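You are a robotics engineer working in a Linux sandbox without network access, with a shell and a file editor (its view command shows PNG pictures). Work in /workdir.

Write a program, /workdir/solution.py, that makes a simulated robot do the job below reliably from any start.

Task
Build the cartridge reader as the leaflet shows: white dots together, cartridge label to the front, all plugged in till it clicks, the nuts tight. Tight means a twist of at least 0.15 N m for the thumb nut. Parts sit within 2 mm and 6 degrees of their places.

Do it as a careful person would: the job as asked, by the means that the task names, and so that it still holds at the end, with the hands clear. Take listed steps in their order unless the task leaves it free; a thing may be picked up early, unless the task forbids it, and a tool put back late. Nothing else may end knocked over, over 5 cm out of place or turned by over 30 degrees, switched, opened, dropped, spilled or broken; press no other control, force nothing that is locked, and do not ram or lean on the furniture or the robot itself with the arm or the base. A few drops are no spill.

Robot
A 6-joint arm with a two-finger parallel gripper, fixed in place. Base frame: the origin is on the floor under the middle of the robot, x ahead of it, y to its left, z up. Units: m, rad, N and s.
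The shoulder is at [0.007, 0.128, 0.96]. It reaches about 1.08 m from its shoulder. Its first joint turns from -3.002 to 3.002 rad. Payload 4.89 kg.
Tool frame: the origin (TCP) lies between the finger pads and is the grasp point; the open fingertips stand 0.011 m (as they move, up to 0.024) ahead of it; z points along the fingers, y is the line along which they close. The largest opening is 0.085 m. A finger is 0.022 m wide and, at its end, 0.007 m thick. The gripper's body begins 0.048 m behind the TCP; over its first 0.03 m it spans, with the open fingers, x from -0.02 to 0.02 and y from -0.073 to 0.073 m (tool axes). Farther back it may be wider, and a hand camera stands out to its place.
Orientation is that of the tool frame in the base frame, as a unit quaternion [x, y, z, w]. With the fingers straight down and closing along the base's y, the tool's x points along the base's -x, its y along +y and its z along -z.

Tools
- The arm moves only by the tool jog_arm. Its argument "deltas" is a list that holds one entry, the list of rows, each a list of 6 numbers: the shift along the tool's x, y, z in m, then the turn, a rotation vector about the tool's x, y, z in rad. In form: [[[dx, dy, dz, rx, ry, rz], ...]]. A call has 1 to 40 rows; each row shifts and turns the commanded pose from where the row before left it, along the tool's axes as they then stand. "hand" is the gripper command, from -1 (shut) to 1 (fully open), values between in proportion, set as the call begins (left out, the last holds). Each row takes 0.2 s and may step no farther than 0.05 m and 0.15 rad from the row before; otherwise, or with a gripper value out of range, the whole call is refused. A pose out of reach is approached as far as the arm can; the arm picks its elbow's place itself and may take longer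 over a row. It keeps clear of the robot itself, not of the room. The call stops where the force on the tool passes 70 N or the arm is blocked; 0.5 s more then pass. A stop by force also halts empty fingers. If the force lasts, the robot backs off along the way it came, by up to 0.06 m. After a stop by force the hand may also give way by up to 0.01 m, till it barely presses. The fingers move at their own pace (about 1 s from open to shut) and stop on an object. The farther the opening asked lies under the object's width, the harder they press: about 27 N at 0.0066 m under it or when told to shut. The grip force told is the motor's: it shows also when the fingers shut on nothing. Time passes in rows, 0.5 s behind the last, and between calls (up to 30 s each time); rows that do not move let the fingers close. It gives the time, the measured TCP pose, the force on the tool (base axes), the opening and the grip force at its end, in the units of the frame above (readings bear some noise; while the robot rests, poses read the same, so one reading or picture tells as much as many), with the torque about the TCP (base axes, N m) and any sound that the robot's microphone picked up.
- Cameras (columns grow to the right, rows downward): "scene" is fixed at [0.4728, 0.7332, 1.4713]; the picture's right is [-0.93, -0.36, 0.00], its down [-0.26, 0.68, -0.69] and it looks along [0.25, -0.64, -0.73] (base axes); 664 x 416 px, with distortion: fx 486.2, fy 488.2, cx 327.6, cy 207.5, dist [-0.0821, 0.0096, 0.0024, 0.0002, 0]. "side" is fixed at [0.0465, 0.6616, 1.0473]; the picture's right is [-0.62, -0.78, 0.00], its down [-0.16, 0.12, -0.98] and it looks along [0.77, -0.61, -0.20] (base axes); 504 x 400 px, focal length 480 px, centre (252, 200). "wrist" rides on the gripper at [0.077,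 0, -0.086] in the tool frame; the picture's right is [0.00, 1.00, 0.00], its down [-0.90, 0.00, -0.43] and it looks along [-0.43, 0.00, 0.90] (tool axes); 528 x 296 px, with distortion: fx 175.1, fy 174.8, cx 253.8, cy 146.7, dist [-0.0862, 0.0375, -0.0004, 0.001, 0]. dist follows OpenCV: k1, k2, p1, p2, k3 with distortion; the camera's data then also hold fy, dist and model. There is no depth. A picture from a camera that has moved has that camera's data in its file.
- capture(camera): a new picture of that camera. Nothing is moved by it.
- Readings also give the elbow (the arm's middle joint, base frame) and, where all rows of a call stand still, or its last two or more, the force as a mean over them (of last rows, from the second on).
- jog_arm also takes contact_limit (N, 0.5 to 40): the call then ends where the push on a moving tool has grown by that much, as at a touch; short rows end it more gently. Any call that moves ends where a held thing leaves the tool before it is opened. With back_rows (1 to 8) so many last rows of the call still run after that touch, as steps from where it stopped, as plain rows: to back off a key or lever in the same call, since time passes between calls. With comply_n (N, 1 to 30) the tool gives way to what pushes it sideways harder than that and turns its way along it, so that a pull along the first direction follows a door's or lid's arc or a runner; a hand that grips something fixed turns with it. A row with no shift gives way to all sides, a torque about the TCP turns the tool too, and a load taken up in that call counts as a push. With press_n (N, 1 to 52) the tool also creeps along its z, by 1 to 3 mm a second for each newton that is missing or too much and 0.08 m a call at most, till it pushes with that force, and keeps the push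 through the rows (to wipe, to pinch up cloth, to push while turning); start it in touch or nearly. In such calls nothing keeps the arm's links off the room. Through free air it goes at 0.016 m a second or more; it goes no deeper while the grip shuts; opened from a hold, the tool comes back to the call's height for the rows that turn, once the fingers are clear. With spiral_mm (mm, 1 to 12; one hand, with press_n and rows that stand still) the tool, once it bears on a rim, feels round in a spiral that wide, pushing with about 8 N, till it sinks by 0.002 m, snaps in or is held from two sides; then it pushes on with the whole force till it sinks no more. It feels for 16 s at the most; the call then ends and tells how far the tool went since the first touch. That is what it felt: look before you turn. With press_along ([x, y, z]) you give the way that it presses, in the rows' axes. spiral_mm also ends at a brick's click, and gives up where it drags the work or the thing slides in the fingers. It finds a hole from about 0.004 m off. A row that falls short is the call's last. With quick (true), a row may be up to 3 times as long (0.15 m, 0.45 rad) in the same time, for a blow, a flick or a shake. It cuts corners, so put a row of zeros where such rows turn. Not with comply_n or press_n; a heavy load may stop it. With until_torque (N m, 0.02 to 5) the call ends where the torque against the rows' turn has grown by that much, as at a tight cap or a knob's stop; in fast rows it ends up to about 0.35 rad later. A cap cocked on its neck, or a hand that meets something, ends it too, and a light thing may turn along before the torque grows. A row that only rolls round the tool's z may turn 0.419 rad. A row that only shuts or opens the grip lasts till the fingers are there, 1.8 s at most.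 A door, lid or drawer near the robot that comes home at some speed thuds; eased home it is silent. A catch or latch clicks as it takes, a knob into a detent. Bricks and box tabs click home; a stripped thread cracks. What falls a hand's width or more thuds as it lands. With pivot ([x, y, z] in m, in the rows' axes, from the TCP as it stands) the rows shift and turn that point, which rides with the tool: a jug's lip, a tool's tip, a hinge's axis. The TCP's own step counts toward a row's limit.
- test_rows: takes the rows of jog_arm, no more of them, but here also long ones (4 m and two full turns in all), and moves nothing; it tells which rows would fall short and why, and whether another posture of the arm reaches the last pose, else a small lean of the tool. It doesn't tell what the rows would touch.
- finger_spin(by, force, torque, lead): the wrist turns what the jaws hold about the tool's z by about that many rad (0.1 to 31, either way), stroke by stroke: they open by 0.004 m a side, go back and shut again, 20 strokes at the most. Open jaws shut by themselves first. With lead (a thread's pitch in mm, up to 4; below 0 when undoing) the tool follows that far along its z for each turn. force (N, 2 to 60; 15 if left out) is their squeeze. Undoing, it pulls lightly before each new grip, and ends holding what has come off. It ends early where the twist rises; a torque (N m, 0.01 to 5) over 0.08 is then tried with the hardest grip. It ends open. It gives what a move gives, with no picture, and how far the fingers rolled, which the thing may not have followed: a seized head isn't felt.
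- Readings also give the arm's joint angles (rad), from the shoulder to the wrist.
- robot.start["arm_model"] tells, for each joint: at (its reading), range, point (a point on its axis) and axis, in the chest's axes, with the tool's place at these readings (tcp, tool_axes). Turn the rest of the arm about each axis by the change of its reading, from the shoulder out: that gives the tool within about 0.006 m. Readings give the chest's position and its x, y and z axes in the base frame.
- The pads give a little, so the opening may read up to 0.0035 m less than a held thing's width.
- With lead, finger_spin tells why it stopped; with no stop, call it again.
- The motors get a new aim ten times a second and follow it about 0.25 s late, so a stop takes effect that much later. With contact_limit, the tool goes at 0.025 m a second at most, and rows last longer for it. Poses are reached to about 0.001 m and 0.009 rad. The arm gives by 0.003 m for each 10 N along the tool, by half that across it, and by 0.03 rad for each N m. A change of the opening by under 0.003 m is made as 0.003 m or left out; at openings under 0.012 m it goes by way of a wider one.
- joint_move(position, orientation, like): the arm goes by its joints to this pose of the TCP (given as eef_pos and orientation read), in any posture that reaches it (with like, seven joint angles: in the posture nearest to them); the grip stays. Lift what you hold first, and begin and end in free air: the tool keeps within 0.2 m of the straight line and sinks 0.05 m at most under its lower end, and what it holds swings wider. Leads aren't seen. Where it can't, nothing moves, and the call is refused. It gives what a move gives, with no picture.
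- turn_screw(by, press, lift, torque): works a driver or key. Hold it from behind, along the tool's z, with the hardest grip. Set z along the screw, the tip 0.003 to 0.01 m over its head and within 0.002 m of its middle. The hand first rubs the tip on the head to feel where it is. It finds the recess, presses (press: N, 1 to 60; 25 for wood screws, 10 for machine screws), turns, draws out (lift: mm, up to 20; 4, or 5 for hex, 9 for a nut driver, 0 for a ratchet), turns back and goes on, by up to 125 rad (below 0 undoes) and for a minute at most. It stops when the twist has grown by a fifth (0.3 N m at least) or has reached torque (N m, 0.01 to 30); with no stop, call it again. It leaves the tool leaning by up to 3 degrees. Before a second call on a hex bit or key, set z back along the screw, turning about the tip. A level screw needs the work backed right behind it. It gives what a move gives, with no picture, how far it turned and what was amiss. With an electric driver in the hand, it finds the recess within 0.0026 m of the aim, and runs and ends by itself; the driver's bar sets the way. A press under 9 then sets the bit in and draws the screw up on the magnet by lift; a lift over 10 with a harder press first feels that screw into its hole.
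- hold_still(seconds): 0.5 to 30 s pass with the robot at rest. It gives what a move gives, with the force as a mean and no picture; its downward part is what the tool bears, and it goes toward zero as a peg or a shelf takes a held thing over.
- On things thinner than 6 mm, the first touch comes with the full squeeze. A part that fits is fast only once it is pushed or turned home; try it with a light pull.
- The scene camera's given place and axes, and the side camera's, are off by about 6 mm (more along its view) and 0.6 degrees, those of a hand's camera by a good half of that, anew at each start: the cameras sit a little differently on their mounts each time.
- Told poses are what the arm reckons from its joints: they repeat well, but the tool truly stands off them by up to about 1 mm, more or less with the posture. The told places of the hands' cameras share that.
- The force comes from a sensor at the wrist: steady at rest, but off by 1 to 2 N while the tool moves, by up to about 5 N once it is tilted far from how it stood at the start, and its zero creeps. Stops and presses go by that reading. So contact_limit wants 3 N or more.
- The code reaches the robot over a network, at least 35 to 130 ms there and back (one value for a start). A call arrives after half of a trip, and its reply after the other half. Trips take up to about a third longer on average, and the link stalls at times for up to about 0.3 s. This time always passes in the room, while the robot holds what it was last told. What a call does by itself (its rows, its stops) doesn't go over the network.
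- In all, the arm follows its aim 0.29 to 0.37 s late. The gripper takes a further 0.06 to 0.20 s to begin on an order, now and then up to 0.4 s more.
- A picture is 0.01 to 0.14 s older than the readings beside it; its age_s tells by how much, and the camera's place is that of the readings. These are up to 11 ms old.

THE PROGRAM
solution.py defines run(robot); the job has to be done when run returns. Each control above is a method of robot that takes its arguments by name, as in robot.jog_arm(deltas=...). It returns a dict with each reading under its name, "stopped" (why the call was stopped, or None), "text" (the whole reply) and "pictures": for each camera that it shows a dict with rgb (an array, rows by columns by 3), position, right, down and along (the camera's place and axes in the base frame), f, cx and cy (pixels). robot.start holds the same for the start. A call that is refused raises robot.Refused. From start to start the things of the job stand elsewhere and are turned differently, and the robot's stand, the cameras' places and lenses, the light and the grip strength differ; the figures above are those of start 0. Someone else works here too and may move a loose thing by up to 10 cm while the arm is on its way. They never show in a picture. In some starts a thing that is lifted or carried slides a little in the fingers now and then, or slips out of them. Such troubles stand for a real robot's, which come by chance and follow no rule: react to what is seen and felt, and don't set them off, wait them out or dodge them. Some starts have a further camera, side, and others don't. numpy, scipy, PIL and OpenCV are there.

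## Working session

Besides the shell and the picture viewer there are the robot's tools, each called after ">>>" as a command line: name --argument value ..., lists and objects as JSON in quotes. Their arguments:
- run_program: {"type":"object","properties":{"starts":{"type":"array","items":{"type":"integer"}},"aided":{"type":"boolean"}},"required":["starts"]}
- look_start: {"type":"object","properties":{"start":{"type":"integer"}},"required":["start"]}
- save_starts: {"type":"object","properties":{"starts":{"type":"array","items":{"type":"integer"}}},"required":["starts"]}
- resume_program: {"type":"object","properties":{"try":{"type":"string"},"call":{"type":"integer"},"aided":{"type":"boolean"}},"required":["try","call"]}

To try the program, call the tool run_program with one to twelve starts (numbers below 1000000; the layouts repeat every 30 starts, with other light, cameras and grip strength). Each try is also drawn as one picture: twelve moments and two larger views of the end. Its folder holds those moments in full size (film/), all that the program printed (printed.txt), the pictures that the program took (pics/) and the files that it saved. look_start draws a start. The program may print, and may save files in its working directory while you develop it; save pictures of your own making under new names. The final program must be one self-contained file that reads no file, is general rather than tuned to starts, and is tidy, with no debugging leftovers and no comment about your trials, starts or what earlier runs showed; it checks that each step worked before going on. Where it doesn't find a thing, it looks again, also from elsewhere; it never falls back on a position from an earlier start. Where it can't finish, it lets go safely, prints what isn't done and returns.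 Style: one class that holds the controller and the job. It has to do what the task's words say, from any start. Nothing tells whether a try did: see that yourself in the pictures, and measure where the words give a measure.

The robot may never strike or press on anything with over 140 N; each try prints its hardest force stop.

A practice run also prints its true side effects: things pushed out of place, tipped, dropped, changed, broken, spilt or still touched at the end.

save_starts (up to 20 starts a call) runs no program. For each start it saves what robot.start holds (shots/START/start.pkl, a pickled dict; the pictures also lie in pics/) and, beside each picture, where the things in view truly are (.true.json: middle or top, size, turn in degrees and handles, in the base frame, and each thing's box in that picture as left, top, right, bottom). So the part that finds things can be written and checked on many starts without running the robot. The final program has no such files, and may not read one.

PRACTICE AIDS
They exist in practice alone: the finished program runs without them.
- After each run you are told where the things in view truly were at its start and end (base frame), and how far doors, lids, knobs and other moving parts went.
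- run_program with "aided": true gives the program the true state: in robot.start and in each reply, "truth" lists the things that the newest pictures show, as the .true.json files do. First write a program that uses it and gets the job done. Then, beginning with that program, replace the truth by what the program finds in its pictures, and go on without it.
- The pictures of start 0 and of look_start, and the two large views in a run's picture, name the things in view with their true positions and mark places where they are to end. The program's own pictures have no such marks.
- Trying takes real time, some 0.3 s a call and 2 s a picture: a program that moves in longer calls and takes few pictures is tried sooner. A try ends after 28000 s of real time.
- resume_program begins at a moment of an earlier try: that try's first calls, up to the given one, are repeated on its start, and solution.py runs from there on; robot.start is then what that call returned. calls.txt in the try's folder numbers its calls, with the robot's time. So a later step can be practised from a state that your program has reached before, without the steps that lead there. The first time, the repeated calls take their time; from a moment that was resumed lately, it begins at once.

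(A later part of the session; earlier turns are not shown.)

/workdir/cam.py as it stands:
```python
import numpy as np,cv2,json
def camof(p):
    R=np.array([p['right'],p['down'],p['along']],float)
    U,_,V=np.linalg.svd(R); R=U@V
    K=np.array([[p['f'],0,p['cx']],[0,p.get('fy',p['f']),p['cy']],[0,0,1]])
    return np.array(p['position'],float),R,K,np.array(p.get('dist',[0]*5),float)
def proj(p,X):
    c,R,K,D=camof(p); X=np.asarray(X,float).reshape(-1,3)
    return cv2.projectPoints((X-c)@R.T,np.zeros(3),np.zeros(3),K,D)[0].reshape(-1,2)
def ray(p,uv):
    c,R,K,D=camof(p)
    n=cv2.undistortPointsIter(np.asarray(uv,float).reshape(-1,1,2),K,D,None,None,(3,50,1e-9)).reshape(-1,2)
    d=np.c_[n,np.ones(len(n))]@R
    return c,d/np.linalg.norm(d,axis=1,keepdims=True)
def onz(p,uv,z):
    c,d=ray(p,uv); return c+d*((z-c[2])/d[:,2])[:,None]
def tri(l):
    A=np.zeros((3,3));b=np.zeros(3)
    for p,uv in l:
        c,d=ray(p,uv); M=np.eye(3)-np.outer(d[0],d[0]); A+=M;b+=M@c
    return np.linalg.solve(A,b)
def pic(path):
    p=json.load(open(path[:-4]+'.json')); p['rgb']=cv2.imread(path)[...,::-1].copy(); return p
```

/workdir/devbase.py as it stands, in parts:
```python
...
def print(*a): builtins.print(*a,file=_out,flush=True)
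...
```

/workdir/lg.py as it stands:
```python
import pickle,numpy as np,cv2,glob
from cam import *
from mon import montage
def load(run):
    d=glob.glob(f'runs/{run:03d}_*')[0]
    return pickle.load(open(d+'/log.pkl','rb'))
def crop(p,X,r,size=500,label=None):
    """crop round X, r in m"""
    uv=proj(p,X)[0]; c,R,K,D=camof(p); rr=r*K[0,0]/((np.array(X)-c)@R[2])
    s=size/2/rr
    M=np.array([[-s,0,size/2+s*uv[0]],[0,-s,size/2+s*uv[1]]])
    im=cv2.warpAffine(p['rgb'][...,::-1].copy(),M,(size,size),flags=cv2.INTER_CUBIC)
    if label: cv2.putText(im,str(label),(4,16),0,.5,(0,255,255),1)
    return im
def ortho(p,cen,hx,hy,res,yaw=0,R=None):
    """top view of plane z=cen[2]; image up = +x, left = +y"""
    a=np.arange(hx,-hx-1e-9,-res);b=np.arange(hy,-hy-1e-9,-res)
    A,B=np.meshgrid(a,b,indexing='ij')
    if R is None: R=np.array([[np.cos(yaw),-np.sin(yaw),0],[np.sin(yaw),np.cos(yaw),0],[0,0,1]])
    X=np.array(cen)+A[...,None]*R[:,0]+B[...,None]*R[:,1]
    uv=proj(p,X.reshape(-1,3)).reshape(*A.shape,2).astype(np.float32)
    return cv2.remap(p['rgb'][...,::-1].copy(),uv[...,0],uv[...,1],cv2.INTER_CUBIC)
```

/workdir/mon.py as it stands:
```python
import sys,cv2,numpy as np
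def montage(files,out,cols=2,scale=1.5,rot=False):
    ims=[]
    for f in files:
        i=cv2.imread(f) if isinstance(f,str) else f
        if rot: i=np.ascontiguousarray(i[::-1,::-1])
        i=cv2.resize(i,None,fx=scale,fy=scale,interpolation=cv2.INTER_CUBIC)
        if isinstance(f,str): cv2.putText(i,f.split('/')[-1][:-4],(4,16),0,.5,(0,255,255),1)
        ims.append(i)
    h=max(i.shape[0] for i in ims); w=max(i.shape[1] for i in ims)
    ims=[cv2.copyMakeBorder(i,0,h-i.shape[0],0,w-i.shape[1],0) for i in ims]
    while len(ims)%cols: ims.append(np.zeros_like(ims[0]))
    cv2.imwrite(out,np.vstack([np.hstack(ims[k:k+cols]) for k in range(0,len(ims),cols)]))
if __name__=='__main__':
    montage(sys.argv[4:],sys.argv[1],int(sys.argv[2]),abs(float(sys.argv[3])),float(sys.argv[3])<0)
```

```bash
cd /workdir; cat runs/010*/out.txt | sed -e 's/\[-\?0.7[0-9]*, -\?0.7[0-9]*,/[/' ; tail -3 runs/010*/calls.txt; python3 - <<'E'
from lg import *
L=load(10);print([p['tag'] for p in L])
montage([p['rgb'][100:230,184:324][::-1,::-1,::-1] for p in L[1:] if 'grip' not in p['tag']],'v/a.png',6,2.2)
E
```

```text
[824.4 136.4 787.6] t 123.3 [824.4 136.5 791.6] [ 0.001, -0.002] F [1.0, 0.1, 1.6] T [0.01, 0.13, -0.02] w 0.016 26.9 ['stopped in row 5: the force ']
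hand 0.0300 t 124.4 [824.3 136.5 791.5] [ 0.001, -0.002] F [0.3, 0.1, 0.9] T [-0.04, 0.03, -0.02] w 0.0305 0.0 []
hand 0.0000 t 134.6 [744.6 274.5 772.2] [0.858, 0.514, 0.0, 0.0] F [0.4, 0.0, 0.7] T [-0.03, 0.07, -0.01] w 0.016 26.2 []
lift t 137.2 [744.3 274.  880.3] [0.858, 0.514, 0.0, 0.0] F [0.5, 0.0, 0.5] T [-0.01, 0.07, -0.04] w 0.016 27.0 []
[792.2 178.2 806. ] t 139.9 [792.4 178.3 806.2] [ -0.001, 0.002] F [0.1, 0.5, 0.5] T [-0.1, 0.03, -0.02] w 0.016 27.0 []
[792.2 178.2 788. ] t 143.6 [792.3 178.4 795.5] [ -0.001, 0.002] F [0.3, 0.3, 2.1] T [-0.02, 0.02, -0.01] w 0.016 26.6 ['stopped in row 16: the force']
press t 145.3 [792.6 178.5 795.3] [ 0.0, 0.002] F [-0.1, 0.1, 4.9] T [0.03, 0.02, -0.01] w 0.016 26.9 []
press t 147.0 [792.7 178.4 795.2] [ 0.001, 0.003] F [0.0, 0.7, 9.1] T [0.03, 0.01, -0.02] w 0.016 27.0 []
press t 148.6 [793.  178.1 795. ] [ 0.001, 0.004] F [-0.8, 0.6, 14.4] T [0.02, 0.06, -0.03] w 0.016 26.5 []
press t 150.3 [793.1 178.2 793.9] [ 0.002, 0.003] F [-2.4, 1.0, 18.5] T [0.07, 0.13, -0.04] w 0.016 26.2 ['heard: snap']
press t 151.9 [793.4 178.2 793.8] [ 0.002, 0.003] F [-5.4, 0.2, 28.4] T [0.06, 0.21, -0.03] w 0.016 27.1 []
hand 0.0220 t 153.9 [793.5 178.4 794.1] [ 0.003, 0.003] F [0.6, 0.3, 1.1] T [-0.06, 0.1, -0.03] w 0.022 0.0 []
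hand 0.0000 t 167.1 [629.6 282.3 771.9] [-0.55, 0.835, -0.002, 0.0] F [0.7, 0.3, 0.9] T [-0.03, 0.12, -0.02] w 0.016 26.5 []
lift t 169.6 [629.5 282.2 880.2] [-0.55, 0.835, -0.002, 0.0] F [0.4, 0.3, 0.1] T [-0.06, 0.04, -0.03] w 0.016 27.2 []
[757.7 179.7 806. ] t 176.2 [757.5 179.8 805.3] [ 0.0, 0.0] F [0.0, 0.1, 0.9] T [-0.04, 0.02, -0.01] w 0.016 26.6 []
[757.7 179.7 788. ] t 180.2 [757.5 179.5 795.2] [ 0.0, -0.001] F [0.2, -0.1, 1.3] T [-0.01, 0.02, -0.02] w 0.016 27.1 ['stopped in row 17: the force']
press t 181.9 [757.5 179.5 795.1] [ 0.0, 0.0] F [-0.3, -0.3, 4.8] T [0.02, 0.09, -0.02] w 0.016 26.7 []
press t 183.5 [757.7 179.4 794.9] [ 0.0, 0.0] F [-1.9, -0.4, 9.1] T [0.01, 0.07, -0.04] w 0.016 26.6 []
press t 185.2 [757.9 179.4 794.8] [ 0.0, 0.0] F [-3.3, -0.8, 15.0] T [0.03, 0.15, -0.04] w 0.016 27.1 []
press t 186.8 [757.6 179.3 793.9] [ 0.0, 0.0] F [-5.7, -1.9, 18.0] T [0.06, 0.18, -0.03] w 0.016 26.3 ['heard: snap']
press t 188.5 [757.7 179.3 793.8] [ 0.001, 0.0] F [-8.3, -1.5, 29.8] T [0.06, 0.26, -0.01] w 0.016 27.2 []
hand 0.0220 t 190.4 [757.7 179.4 794.1] [ 0.0, -0.001] F [0.8, -0.2, 0.2] T [0.01, 0.1, -0.01] w 0.022 0.1 []
hand 0.0000 t 201.5 [741.7 370.2 771.9] [-0.07, 0.998, 0.001, -0.003] F [0.5, -0.1, 0.7] T [0.01, 0.06, -0.01] w 0.0267 26.2 []
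lift t 204.2 [741.6 370.4 879.3] [-0.07, 0.998, 0.001, -0.003] F [0.3, -0.6, 0.0] T [0.05, 0.04, -0.02] w 0.0267 27.2 []
[754.2 126.2 811. ] t 208.3 [754.1 126.  810.7] [ -0.002, -0.001] F [0.8, -0.4, 0.9] T [0.05, 0.12, -0.02] w 0.0267 26.6 []
[754.2 126.2 793. ] t 211.6 [754.  125.8 801.6] [ -0.002, -0.001] F [0.8, -0.3, 0.9] T [0.05, 0.1, 0.0] w 0.0267 27.1 ['stopped in row 14: the force']
press t 213.3 [754.1 125.8 801.5] [ -0.002, -0.001] F [-0.1, -0.4, 5.0] T [0.06, 0.17, 0.0] w 0.0267 26.0 []
press t 215.0 [754.1 125.8 801.4] [ -0.002, -0.001] F [-1.5, -0.5, 9.3] T [0.07, 0.2, 0.01] w 0.0267 26.6 []
press t 216.6 [754.2 125.7 801.4] [ -0.002, -0.001] F [-2.6, -0.2, 13.4] T [0.02, 0.23, 0.0] w 0.0267 26.7 []
press t 218.3 [754.2 125.7 801.3] [ -0.002, -0.001] F [-4.3, -0.6, 19.7] T [0.06, 0.26, 0.0] w 0.0267 26.9 []
press t 219.9 [754.4 125.6 801.2] [ -0.003, -0.001] F [-7.1, -0.7, 30.1] T [0.05, 0.35, 0.0] w 0.0267 26.6 []
hand 0.0330 t 222.0 [755.4 125.9 801.4] [ -0.002, -0.001] F [0.5, -0.6, 0.2] T [0.06, 0.08, -0.01] w 0.0328 0.0 []
170 223.0 s jog_arm
171 223.1 s capture
172 224.0 s joint_move
['board on', 'chip at', 'chip grip', 'chip lift', 'chip hover', 'chip touch', 'chip pressed', 'chip left', 'chip at', 'chip grip', 'chip lift', 'chip hover', 'chip touch', 'chip pressed', 'chip left', 'disp at', 'disp grip', 'disp lift', 'disp hover', 'disp touch', 'disp pressed', 'disp left']
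```

View /workdir/v/a.png

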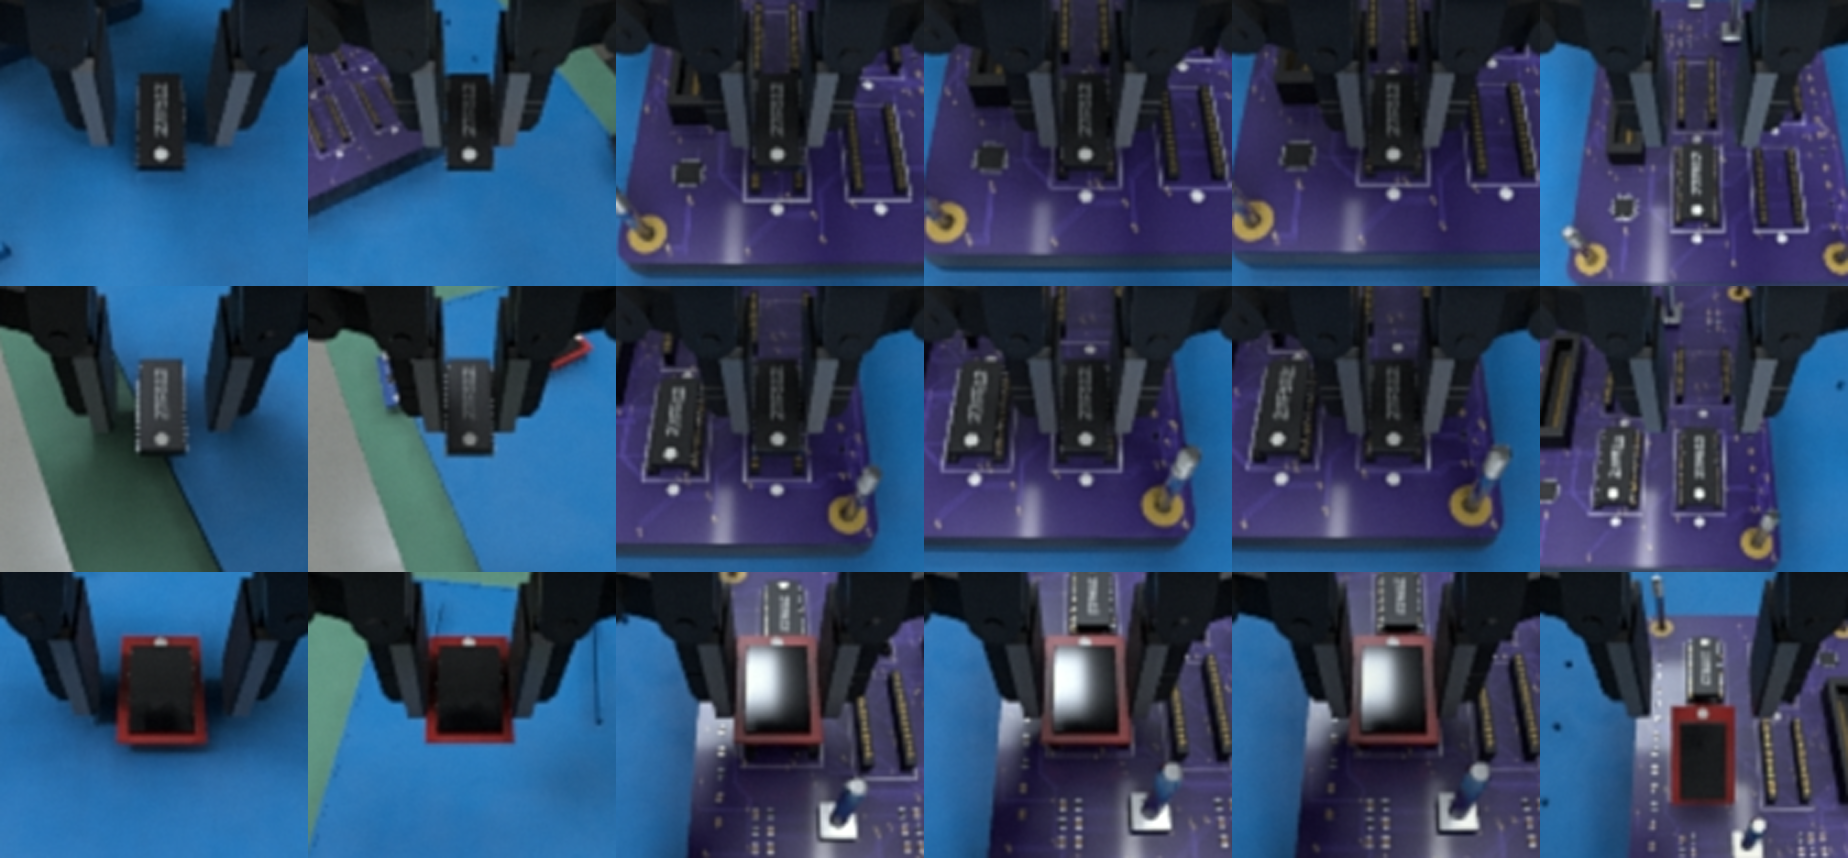

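```bash
cd /workdir; ls; ls runs; cat devbase.py; cat e.py
```

```text
P0.npy
ba0.py
cam.py
d0.npy
devbase.py
e.py
geo.py
lg.py
mon.py
pics
runs
sheet.py
shots
solution.py
start0
tr.py
v
003_start7
004_start0
005_start0
006_start0
007_start0
008_start0
009_start0
010_start0
import numpy as np, pickle, builtins
_out=open('out.txt','w')
def print(*a): builtins.print(*a,file=_out,flush=True)
from scipy.spatial.transform import Rotation as Rot
def down(yaw,tilt=0):
    R=np.array([[-1,0,0],[0,1,0],[0,0,-1.]])
    return Rot.from_euler('z',yaw).as_matrix()@R@Rot.from_euler('y',tilt).as_matrix()
CAM=np.array([.077,0,-.086])
class C:
    def __init__(s,r):
        s.r=r; s.last=r.start; s.log=[]; s.p,s.R=s.pose(); s.truth=r.start.get('truth')
    def pose(s): return np.array(s.last['eef_pos']),Rot.from_quat(s.last['orientation']).as_matrix()
    def go(s,p,R=None,step=.04,still=0,show=False,**k):
        p=np.array(p,float)
        if R is None: R=s.R
        p0,R0=s.p,s.R
        rv=Rot.from_matrix(R0.T@R).as_rotvec()
        n=int(max(1,np.ceil(np.linalg.norm(p-p0)/step),np.ceil(np.linalg.norm(rv)/.14)))
        rows=[];Rc=R0
        for i in range(n):
            rows.append(list(Rc.T@(p-p0)/n)+list(rv/n)); Rc=Rc@Rot.from_rotvec(rv/n).as_matrix()
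        rows+=[[0]*6]*still
        for i in range(0,len(rows),40):
            s.last=s.r.jog_arm(deltas=[rows[i:i+40]],**k)
            if s.last['stopped']: break
        s.p,s.R=p,R
        if s.last['stopped'] or 'press_n' in k: s.p=s.pose()[0]
        if show or s.last['stopped']: s.show(np.round(p*1000,1))
        return s.last
    def show(s,tag=''):
        l=s.last
        print(tag,'t',l['time'],np.round(np.array(l['eef_pos'])*1000,1),l['orientation'],'F',l['ft_force'],'T',l['wrist_torque'],'w',l['width'],l['grip_force'],
          [x[:28] if x.startswith('stopped in row') and 'by as much' in x else x for x in l['text'].split('\n') if x.split(':')[0] not in ('mean force','time','eef_pos','orientation','ft_force','wrist_torque','width','grip_force','joint angles','elbow','chest position','chest axes','joints allow a turn about the tool\'s z of')])
    def hand(s,w,n=1,show=False):
        s.last=s.r.jog_arm(deltas=[[[0]*6]*n],hand=float(np.clip(w/.085*2-1,-1,1)))
        if show: s.show('hand %.4f'%w)
    def cap(s,tag='',c='wrist'):
        o=s.r.capture(camera=c); p=o['pictures'][c]
        p.update(tag=tag,eef=s.last['eef_pos'],quat=s.last['orientation'],width=s.last['width'],truth=o.get('truth'),q=s.last['joint angles']); s.log.append(p); return p
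    def view(s,X,yaw,ang,tilt,d,tag=''):
        """camera at distance d from X, seeing it ang from vertical"""
        R=down(yaw,tilt); h=np.array([np.cos(yaw),np.sin(yaw),0])
        cam=np.array(X)-h*d*np.sin(ang)+np.array([0,0,d*np.cos(ang)])
        s.go(cam-R@CAM,R,still=1); return s.cap(tag)
    def save(s): pickle.dump(s.log,open('log.pkl','wb'))
    def jog(s,rows,tag='',**k):
        s.last=s.r.jog_arm(deltas=[rows],**k); s.p=s.pose()[0]; s.show(tag); return s.last
    def press(s,n,tag='press',rows=5,**k): return s.jog([[0]*6]*rows,tag,press_n=n,**k)
    def sync(s,p,R):
        s.last=s.r.joint_move(position=list(map(float,p)),orientation=list(map(float,Rot.from_matrix(R).as_quat())),like=s.last['joint angles']); s.p=np.array(p,float);s.R=R
    def turn(s,p,yaw):
        y0=np.arctan2(-s.R[0,1],s.R[1,1])
        if abs(yaw-y0)>2.5: s.go((s.p+p)/2,down((y0+yaw)/2))
        s.go(p,down(yaw))
    def pick(s,x,y,ztip,yaw,w,tag):
        s.hand(w+.014); s.turn(np.array([x,y,.87]),yaw)
        z=ztip+tip(w)
        s.go([x,y,z+.015],still=1); s.go([x,y,z],step=.005,still=1); s.cap(tag+' at')
        s.hand(0,show=True); s.cap(tag+' grip'); s.go([x,y,z+.02],step=.01); s.go([x,y,.88]); s.show('lift'); s.cap(tag+' lift')
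def tip(w): return np.interp(w,[0,.015,.025,.035,.045,.06,.085],[.024,.024,.0235,.0227,.0214,.0184,.0115])
rad=np.radians
B=np.array([.7842,.1362,0])
def run(robot):
    c=C(robot)
    c.go(c.p+[0,0,-.004],step=.001,contact_limit=6,show=True)
    c.hand(.03,show=True); c.go(c.p+[0,0,.08]); c.sync(c.p+[0,0,.003],down(-np.pi/2))
    c.view(B+[0,0,.766],-np.pi/2,.15,0,.16,'board on')
    for name,(x,y),yaw,zt,w,seat,zs,o in [('chip',(.7445,.2742),-118,.7485,.016,(8,42),.770,(0,0)),('chip',(.6295,.2822),67,.7485,.016,(-28,42),.770,(1.5,1.5)),('disp',(.7415,.3703),8,.749,.027,(-30,-10),.775,(0,0))]:
        c.pick(x,y,zt,rad(yaw),w,name)
        S=B+np.array([seat[0]+o[0],seat[1]+o[1],0])/1000
        c.turn(S+[0,0,.88],rad(-90 if name=='chip' else 90))
        c.go(S+[0,0,zs+.024+.012],still=1,show=True); c.cap(name+' hover')
        c.go(S+[0,0,zs+.018],step=.001,contact_limit=4,show=True); c.cap(name+' touch')
        c.press(5);c.press(10);c.press(15);c.press(20);c.press(30); c.cap(name+' pressed')
        c.hand(w+.006,show=True); c.go(c.p+[0,0,.06]); c.cap(name+' left'); c.sync(c.p+[0,0,.02],down(rad(-90 if name=='chip' else 90)))
    c.save()
```

```bash
cd /workdir; cat cam.py lg.py mon.py tr.py geo.py ba0.py; ls runs/010_start0; cat runs/010_start0/out.txt | tail -40
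```

```text
import numpy as np,cv2,json
def camof(p):
    R=np.array([p['right'],p['down'],p['along']],float)
    U,_,V=np.linalg.svd(R); R=U@V
    K=np.array([[p['f'],0,p['cx']],[0,p.get('fy',p['f']),p['cy']],[0,0,1]])
    return np.array(p['position'],float),R,K,np.array(p.get('dist',[0]*5),float)
def proj(p,X):
    c,R,K,D=camof(p); X=np.asarray(X,float).reshape(-1,3)
    return cv2.projectPoints((X-c)@R.T,np.zeros(3),np.zeros(3),K,D)[0].reshape(-1,2)
def ray(p,uv):
    c,R,K,D=camof(p)
    n=cv2.undistortPointsIter(np.asarray(uv,float).reshape(-1,1,2),K,D,None,None,(3,50,1e-9)).reshape(-1,2)
    d=np.c_[n,np.ones(len(n))]@R
    return c,d/np.linalg.norm(d,axis=1,keepdims=True)
def onz(p,uv,z):
    c,d=ray(p,uv); return c+d*((z-c[2])/d[:,2])[:,None]
def tri(l):
    A=np.zeros((3,3));b=np.zeros(3)
    for p,uv in l:
        c,d=ray(p,uv); M=np.eye(3)-np.outer(d[0],d[0]); A+=M;b+=M@c
    return np.linalg.solve(A,b)
def pic(path):
    p=json.load(open(path[:-4]+'.json')); p['rgb']=cv2.imread(path)[...,::-1].copy(); return p
import pickle,numpy as np,cv2,glob
from cam import *
from mon import montage
def load(run):
    d=glob.glob(f'runs/{run:03d}_*')[0]
    return pickle.load(open(d+'/log.pkl','rb'))
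def crop(p,X,r,size=500,label=None):
    """crop round X, r in m"""
    uv=proj(p,X)[0]; c,R,K,D=camof(p); rr=r*K[0,0]/((np.array(X)-c)@R[2])
    s=size/2/rr
    M=np.array([[-s,0,size/2+s*uv[0]],[0,-s,size/2+s*uv[1]]])
    im=cv2.warpAffine(p['rgb'][...,::-1].copy(),M,(size,size),flags=cv2.INTER_CUBIC)
    if label: cv2.putText(im,str(label),(4,16),0,.5,(0,255,255),1)
    return im
def ortho(p,cen,hx,hy,res,yaw=0,R=None):
    """top view of plane z=cen[2]; image up = +x, left = +y"""
    a=np.arange(hx,-hx-1e-9,-res);b=np.arange(hy,-hy-1e-9,-res)
    A,B=np.meshgrid(a,b,indexing='ij')
    if R is None: R=np.array([[np.cos(yaw),-np.sin(yaw),0],[np.sin(yaw),np.cos(yaw),0],[0,0,1]])
    X=np.array(cen)+A[...,None]*R[:,0]+B[...,None]*R[:,1]
    uv=proj(p,X.reshape(-1,3)).reshape(*A.shape,2).astype(np.float32)
    return cv2.remap(p['rgb'][...,::-1].copy(),uv[...,0],uv[...,1],cv2.INTER_CUBIC)
import sys,cv2,numpy as np
def montage(files,out,cols=2,scale=1.5,rot=False):
    ims=[]
    for f in files:
        i=cv2.imread(f) if isinstance(f,str) else f
        if rot: i=np.ascontiguousarray(i[::-1,::-1])
        i=cv2.resize(i,None,fx=scale,fy=scale,interpolation=cv2.INTER_CUBIC)
        if isinstance(f,str): cv2.putText(i,f.split('/')[-1][:-4],(4,16),0,.5,(0,255,255),1)
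        ims.append(i)
    h=max(i.shape[0] for i in ims); w=max(i.shape[1] for i in ims)
    ims=[cv2.copyMakeBorder(i,0,h-i.shape[0],0,w-i.shape[1],0) for i in ims]
    while len(ims)%cols: ims.append(np.zeros_like(ims[0]))
    cv2.imwrite(out,np.vstack([np.hstack(ims[k:k+cols]) for k in range(0,len(ims),cols)]))
if __name__=='__main__':
    montage(sys.argv[4:],sys.argv[1],int(sys.argv[2]),abs(float(sys.argv[3])),float(sys.argv[3])<0)
import json,glob,pickle,numpy as np
def truth(s):
    out=[]
    for c in ['scene','side','wrist']:
        try: t=json.load(open(f'shots/{s}/pics/000_{c}.true.json'))['things']
        except FileNotFoundError: continue
        for x in t:
            if not any(y['name']==x['name'] and np.allclose(y['centre'],x['centre'],atol=.002) for y in out): out.append(x)
    return out
if __name__=='__main__':
  by={}
  for s in range(30):
    d=pickle.load(open(f'shots/{s}/start.pkl','rb'))
    T=truth(s)
    print(s,d['eef_pos'],len(T),list(d['pictures']),d['chest position'],d['joint angles'], 'f',d['pictures']['wrist']['f'])
    for t in T: by.setdefault(t['name'],[]).append((s,t))
  for n,l in by.items():
    c=np.array([t['centre'] for s,t in l])
    print(n,len(l),c.min(0),c.max(0),set(tuple(t['size']) for s,t in l),'tilts',[(s,t['tilt']) for s,t in l if t['tilt']>0])
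    if n in('reader board','clear cover','game cartridge'): print([(s,t['yaw'],t['centre']) for s,t in l])
from ba0 import *
d=np.array([1.82,1.56,3.59,1.17,0.04,1.64,-0.1,-900,-1050])/1000
C=[corr(p,d) for p in L]
def grid(im,hx,hy,res,step=.01):
    im=im.copy()
    for a in np.arange(-np.floor(hx/step)*step,hx,step):
        y=int(round((hx-a)/res)); cv2.line(im,(0,y),(8,y),(0,255,255),1); cv2.putText(im,'%d'%round(a*1000),(10,y+4),0,.4,(0,255,255),1)
        for b in np.arange(-np.floor(hy/step)*step,hy,step):
            x=int(round((hy-b)/res)); cv2.drawMarker(im,(x,y),(0,255,0),cv2.MARKER_CROSS,5,1)
    for b in np.arange(-np.floor(hy/step)*step,hy,step):
        x=int(round((hy-b)/res)); cv2.putText(im,'%d'%round(b*1000),(x-8,12),0,.4,(0,255,255),1)
    return im
def mosaic(views,cen,hx,hy,res,yaw=0,R=None,med=True):
    S=[]
    for p in views:
        im=ortho(p,cen,hx,hy,res,yaw,R).astype(np.float32)
        q=dict(p); m=np.full((296,528,3),255,np.uint8); m[:3]=0;m[:,:3]=0;m[:,-3:]=0;m[172:,:200]=0;m[172:,320:]=0;m[255:]=0;q['rgb']=m
        im[ortho(q,cen,hx,hy,res,yaw,R)<250]=np.nan; S.append(im)
    return np.nan_to_num((np.nanmedian if med else np.nanmean)(S,0)).astype(np.uint8)
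from lg import *
from scipy.spatial.transform import Rotation as Rot
from scipy.optimize import least_squares
from scipy.ndimage import map_coordinates
L=load(7)
def corr(p,d):
    c,R,K,D=camof(p); q=dict(p)
    q['position']=c+R.T@d[:3]; R2=Rot.from_rotvec(d[3:6]).as_matrix().T@R
    q['right'],q['down'],q['along']=R2
    if len(d)>6: q['f']=p['f']*(1+d[6]);q['fy']=p['fy']*(1+d[6]);q['cx']=p['cx']+d[7];q['cy']=p['cy']+d[8]
    return q
def disc(p,X,r,s=.005):
    res=.0002
    im=ortho(p,X,r+s+.002,r+s+.002,res).astype(np.float32)
    f=im[...,2]+im[...,1]-.5*im[...,0] if r>.004 else im[...,1]
    n=int((r+.002)/res); yy,xx=np.mgrid[-n:n+1,-n:n+1]*res; rr=np.hypot(xx,yy)
    t=((rr<r)&((rr>.0025)|(r<.004))).astype(np.float32); t=cv2.GaussianBlur(t,(0,0),3)
    m=cv2.matchTemplate(f,t,cv2.TM_CCOEFF_NORMED); i,j=np.unravel_index(m.argmax(),m.shape)
    if min(i,j)==0 or max(i,j)==m.shape[0]-1 or m[i,j]<.75: return None
    di=(m[i-1,j]-m[i+1,j])/2/(m[i-1,j]+m[i+1,j]-2*m[i,j]);dj=(m[i,j-1]-m[i,j+1])/2/(m[i,j-1]+m[i,j+1]-2*m[i,j])
    h=(m.shape[0]-1)/2
    Y=np.array(X)+[-(i+di-h)*res,-(j+dj-h)*res,0]
    uv=proj(p,Y)[0]
    if not(8<uv[0]<520 and 8<uv[1]<200): return None
    return uv
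if __name__=='__main__':
  a=np.radians(183);Rz=Rot.from_euler('z',a).as_matrix()
  P=np.array([[.052,.075,0],[.052,-.075,0],[-.052,.075,0],[-.052,-.075,0]])@Rz.T+[.875,.376,.753]
  V=L[32:48]
  d=np.zeros(6)
  for it in range(4):
    obs=[]
    for k,p in enumerate(V):
        q=corr(p,d)
        for j,X in enumerate(P):
            uv=disc(q,X,.0065 if j<4 else .002,.007 if it==0 else .003)
            if uv is not None: obs.append((k,j,uv))
    def f(x,obs=obs):
        Q=x[nd:].reshape(-1,3); C=[corr(p,x[:nd]) for p in V]
        return np.concatenate([proj(C[k],Q[j])[0]-uv for k,j,uv in obs])
    nd=6
    r=least_squares(f,np.r_[d,P.ravel()],loss='soft_l1',f_scale=.3,x_scale=.001)
    d=r.x[:6];P=r.x[6:].reshape(-1,3)
    print(len(obs),np.round(d*1000,2),np.sqrt(np.mean(r.fun**2)))
  print(np.round(P*1000,2),[np.linalg.norm(P[i]-P[j])*1000 for i,j in[(0,1),(2,3),(0,2),(1,3)]])
  for (k,j,uv),e in zip(obs,r.fun.reshape(-1,2)): print((k,j),np.round(e,2),end=' ')
  print()
  for sub in [range(0,16,2),range(1,16,2),range(8),range(8,16)]:
    o=[x for x in obs if x[0] in sub]
    r=least_squares(f,np.r_[d,P.ravel()],loss='soft_l1',f_scale=.3,x_scale=.001,args=(o,));print(np.round(r.x[:6]*1000,2),np.round(r.x[6:].reshape(-1,3).mean(0)*1000,2))
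  nd=9
  r=least_squares(f,np.r_[d,0,0,0,P.ravel()],loss='soft_l1',f_scale=.3,x_scale=.001);print(np.round(r.x[:7]*1000,2),r.x[7:9],np.sqrt(np.mean(r.fun**2)))
  np.save('d0.npy',d);np.save('P0.npy',P)
calls.txt
film
film.png
log.pkl
out.txt
pics
printed.txt
solution.py
[824.4 136.4 787.6] t 123.3 [824.4 136.5 791.6] [0.707, 0.707, 0.001, -0.002] F [1.0, 0.1, 1.6] T [0.01, 0.13, -0.02] w 0.016 26.9 ['stopped in row 5: the force ']
hand 0.0300 t 124.4 [824.3 136.5 791.5] [0.707, 0.707, 0.001, -0.002] F [0.3, 0.1, 0.9] T [-0.04, 0.03, -0.02] w 0.0305 0.0 []
hand 0.0000 t 134.6 [744.6 274.5 772.2] [0.858, 0.514, 0.0, 0.0] F [0.4, 0.0, 0.7] T [-0.03, 0.07, -0.01] w 0.016 26.2 []
lift t 137.2 [744.3 274.  880.3] [0.858, 0.514, 0.0, 0.0] F [0.5, 0.0, 0.5] T [-0.01, 0.07, -0.04] w 0.016 27.0 []
[792.2 178.2 806. ] t 139.9 [792.4 178.3 806.2] [0.707, 0.707, -0.001, 0.002] F [0.1, 0.5, 0.5] T [-0.1, 0.03, -0.02] w 0.016 27.0 []
[792.2 178.2 788. ] t 143.6 [792.3 178.4 795.5] [0.707, 0.707, -0.001, 0.002] F [0.3, 0.3, 2.1] T [-0.02, 0.02, -0.01] w 0.016 26.6 ['stopped in row 16: the force']
press t 145.3 [792.6 178.5 795.3] [0.707, 0.707, 0.0, 0.002] F [-0.1, 0.1, 4.9] T [0.03, 0.02, -0.01] w 0.016 26.9 []
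press t 147.0 [792.7 178.4 795.2] [0.707, 0.707, 0.001, 0.003] F [0.0, 0.7, 9.1] T [0.03, 0.01, -0.02] w 0.016 27.0 []
press t 148.6 [793.  178.1 795. ] [0.707, 0.707, 0.001, 0.004] F [-0.8, 0.6, 14.4] T [0.02, 0.06, -0.03] w 0.016 26.5 []
press t 150.3 [793.1 178.2 793.9] [0.707, 0.707, 0.002, 0.003] F [-2.4, 1.0, 18.5] T [0.07, 0.13, -0.04] w 0.016 26.2 ['heard: snap']
press t 151.9 [793.4 178.2 793.8] [0.707, 0.707, 0.002, 0.003] F [-5.4, 0.2, 28.4] T [0.06, 0.21, -0.03] w 0.016 27.1 []
hand 0.0220 t 153.9 [793.5 178.4 794.1] [0.707, 0.707, 0.003, 0.003] F [0.6, 0.3, 1.1] T [-0.06, 0.1, -0.03] w 0.022 0.0 []
hand 0.0000 t 167.1 [629.6 282.3 771.9] [-0.55, 0.835, -0.002, 0.0] F [0.7, 0.3, 0.9] T [-0.03, 0.12, -0.02] w 0.016 26.5 []
lift t 169.6 [629.5 282.2 880.2] [-0.55, 0.835, -0.002, 0.0] F [0.4, 0.3, 0.1] T [-0.06, 0.04, -0.03] w 0.016 27.2 []
[757.7 179.7 806. ] t 176.2 [757.5 179.8 805.3] [0.706, 0.708, 0.0, 0.0] F [0.0, 0.1, 0.9] T [-0.04, 0.02, -0.01] w 0.016 26.6 []
[757.7 179.7 788. ] t 180.2 [757.5 179.5 795.2] [0.706, 0.708, 0.0, -0.001] F [0.2, -0.1, 1.3] T [-0.01, 0.02, -0.02] w 0.016 27.1 ['stopped in row 17: the force']
press t 181.9 [757.5 179.5 795.1] [0.707, 0.707, 0.0, 0.0] F [-0.3, -0.3, 4.8] T [0.02, 0.09, -0.02] w 0.016 26.7 []
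press t 183.5 [757.7 179.4 794.9] [0.707, 0.707, 0.0, 0.0] F [-1.9, -0.4, 9.1] T [0.01, 0.07, -0.04] w 0.016 26.6 []
press t 185.2 [757.9 179.4 794.8] [0.707, 0.707, 0.0, 0.0] F [-3.3, -0.8, 15.0] T [0.03, 0.15, -0.04] w 0.016 27.1 []
press t 186.8 [757.6 179.3 793.9] [0.706, 0.708, 0.0, 0.0] F [-5.7, -1.9, 18.0] T [0.06, 0.18, -0.03] w 0.016 26.3 ['heard: snap']
press t 188.5 [757.7 179.3 793.8] [0.706, 0.708, 0.001, 0.0] F [-8.3, -1.5, 29.8] T [0.06, 0.26, -0.01] w 0.016 27.2 []
hand 0.0220 t 190.4 [757.7 179.4 794.1] [0.706, 0.708, 0.0, -0.001] F [0.8, -0.2, 0.2] T [0.01, 0.1, -0.01] w 0.022 0.1 []
hand 0.0000 t 201.5 [741.7 370.2 771.9] [-0.07, 0.998, 0.001, -0.003] F [0.5, -0.1, 0.7] T [0.01, 0.06, -0.01] w 0.0267 26.2 []
lift t 204.2 [741.6 370.4 879.3] [-0.07, 0.998, 0.001, -0.003] F [0.3, -0.6, 0.0] T [0.05, 0.04, -0.02] w 0.0267 27.2 []
[754.2 126.2 811. ] t 208.3 [754.1 126.  810.7] [-0.706, 0.708, -0.002, -0.001] F [0.8, -0.4, 0.9] T [0.05, 0.12, -0.02] w 0.0267 26.6 []
[754.2 126.2 793. ] t 211.6 [754.  125.8 801.6] [-0.706, 0.708, -0.002, -0.001] F [0.8, -0.3, 0.9] T [0.05, 0.1, 0.0] w 0.0267 27.1 ['stopped in row 14: the force']
press t 213.3 [754.1 125.8 801.5] [-0.706, 0.708, -0.002, -0.001] F [-0.1, -0.4, 5.0] T [0.06, 0.17, 0.0] w 0.0267 26.0 []
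press t 215.0 [754.1 125.8 801.4] [-0.706, 0.708, -0.002, -0.001] F [-1.5, -0.5, 9.3] T [0.07, 0.2, 0.01] w 0.0267 26.6 []
press t 216.6 [754.2 125.7 801.4] [-0.706, 0.708, -0.002, -0.001] F [-2.6, -0.2, 13.4] T [0.02, 0.23, 0.0] w 0.0267 26.7 []
press t 218.3 [754.2 125.7 801.3] [-0.706, 0.708, -0.002, -0.001] F [-4.3, -0.6, 19.7] T [0.06, 0.26, 0.0] w 0.0267 26.9 []
press t 219.9 [754.4 125.6 801.2] [-0.706, 0.708, -0.003, -0.001] F [-7.1, -0.7, 30.1] T [0.05, 0.35, 0.0] w 0.0267 26.6 []
hand 0.0330 t 222.0 [755.4 125.9 801.4] [-0.706, 0.708, -0.002, -0.001] F [0.5, -0.6, 0.2] T [0.06, 0.08, -0.01] w 0.0328 0.0 []
```

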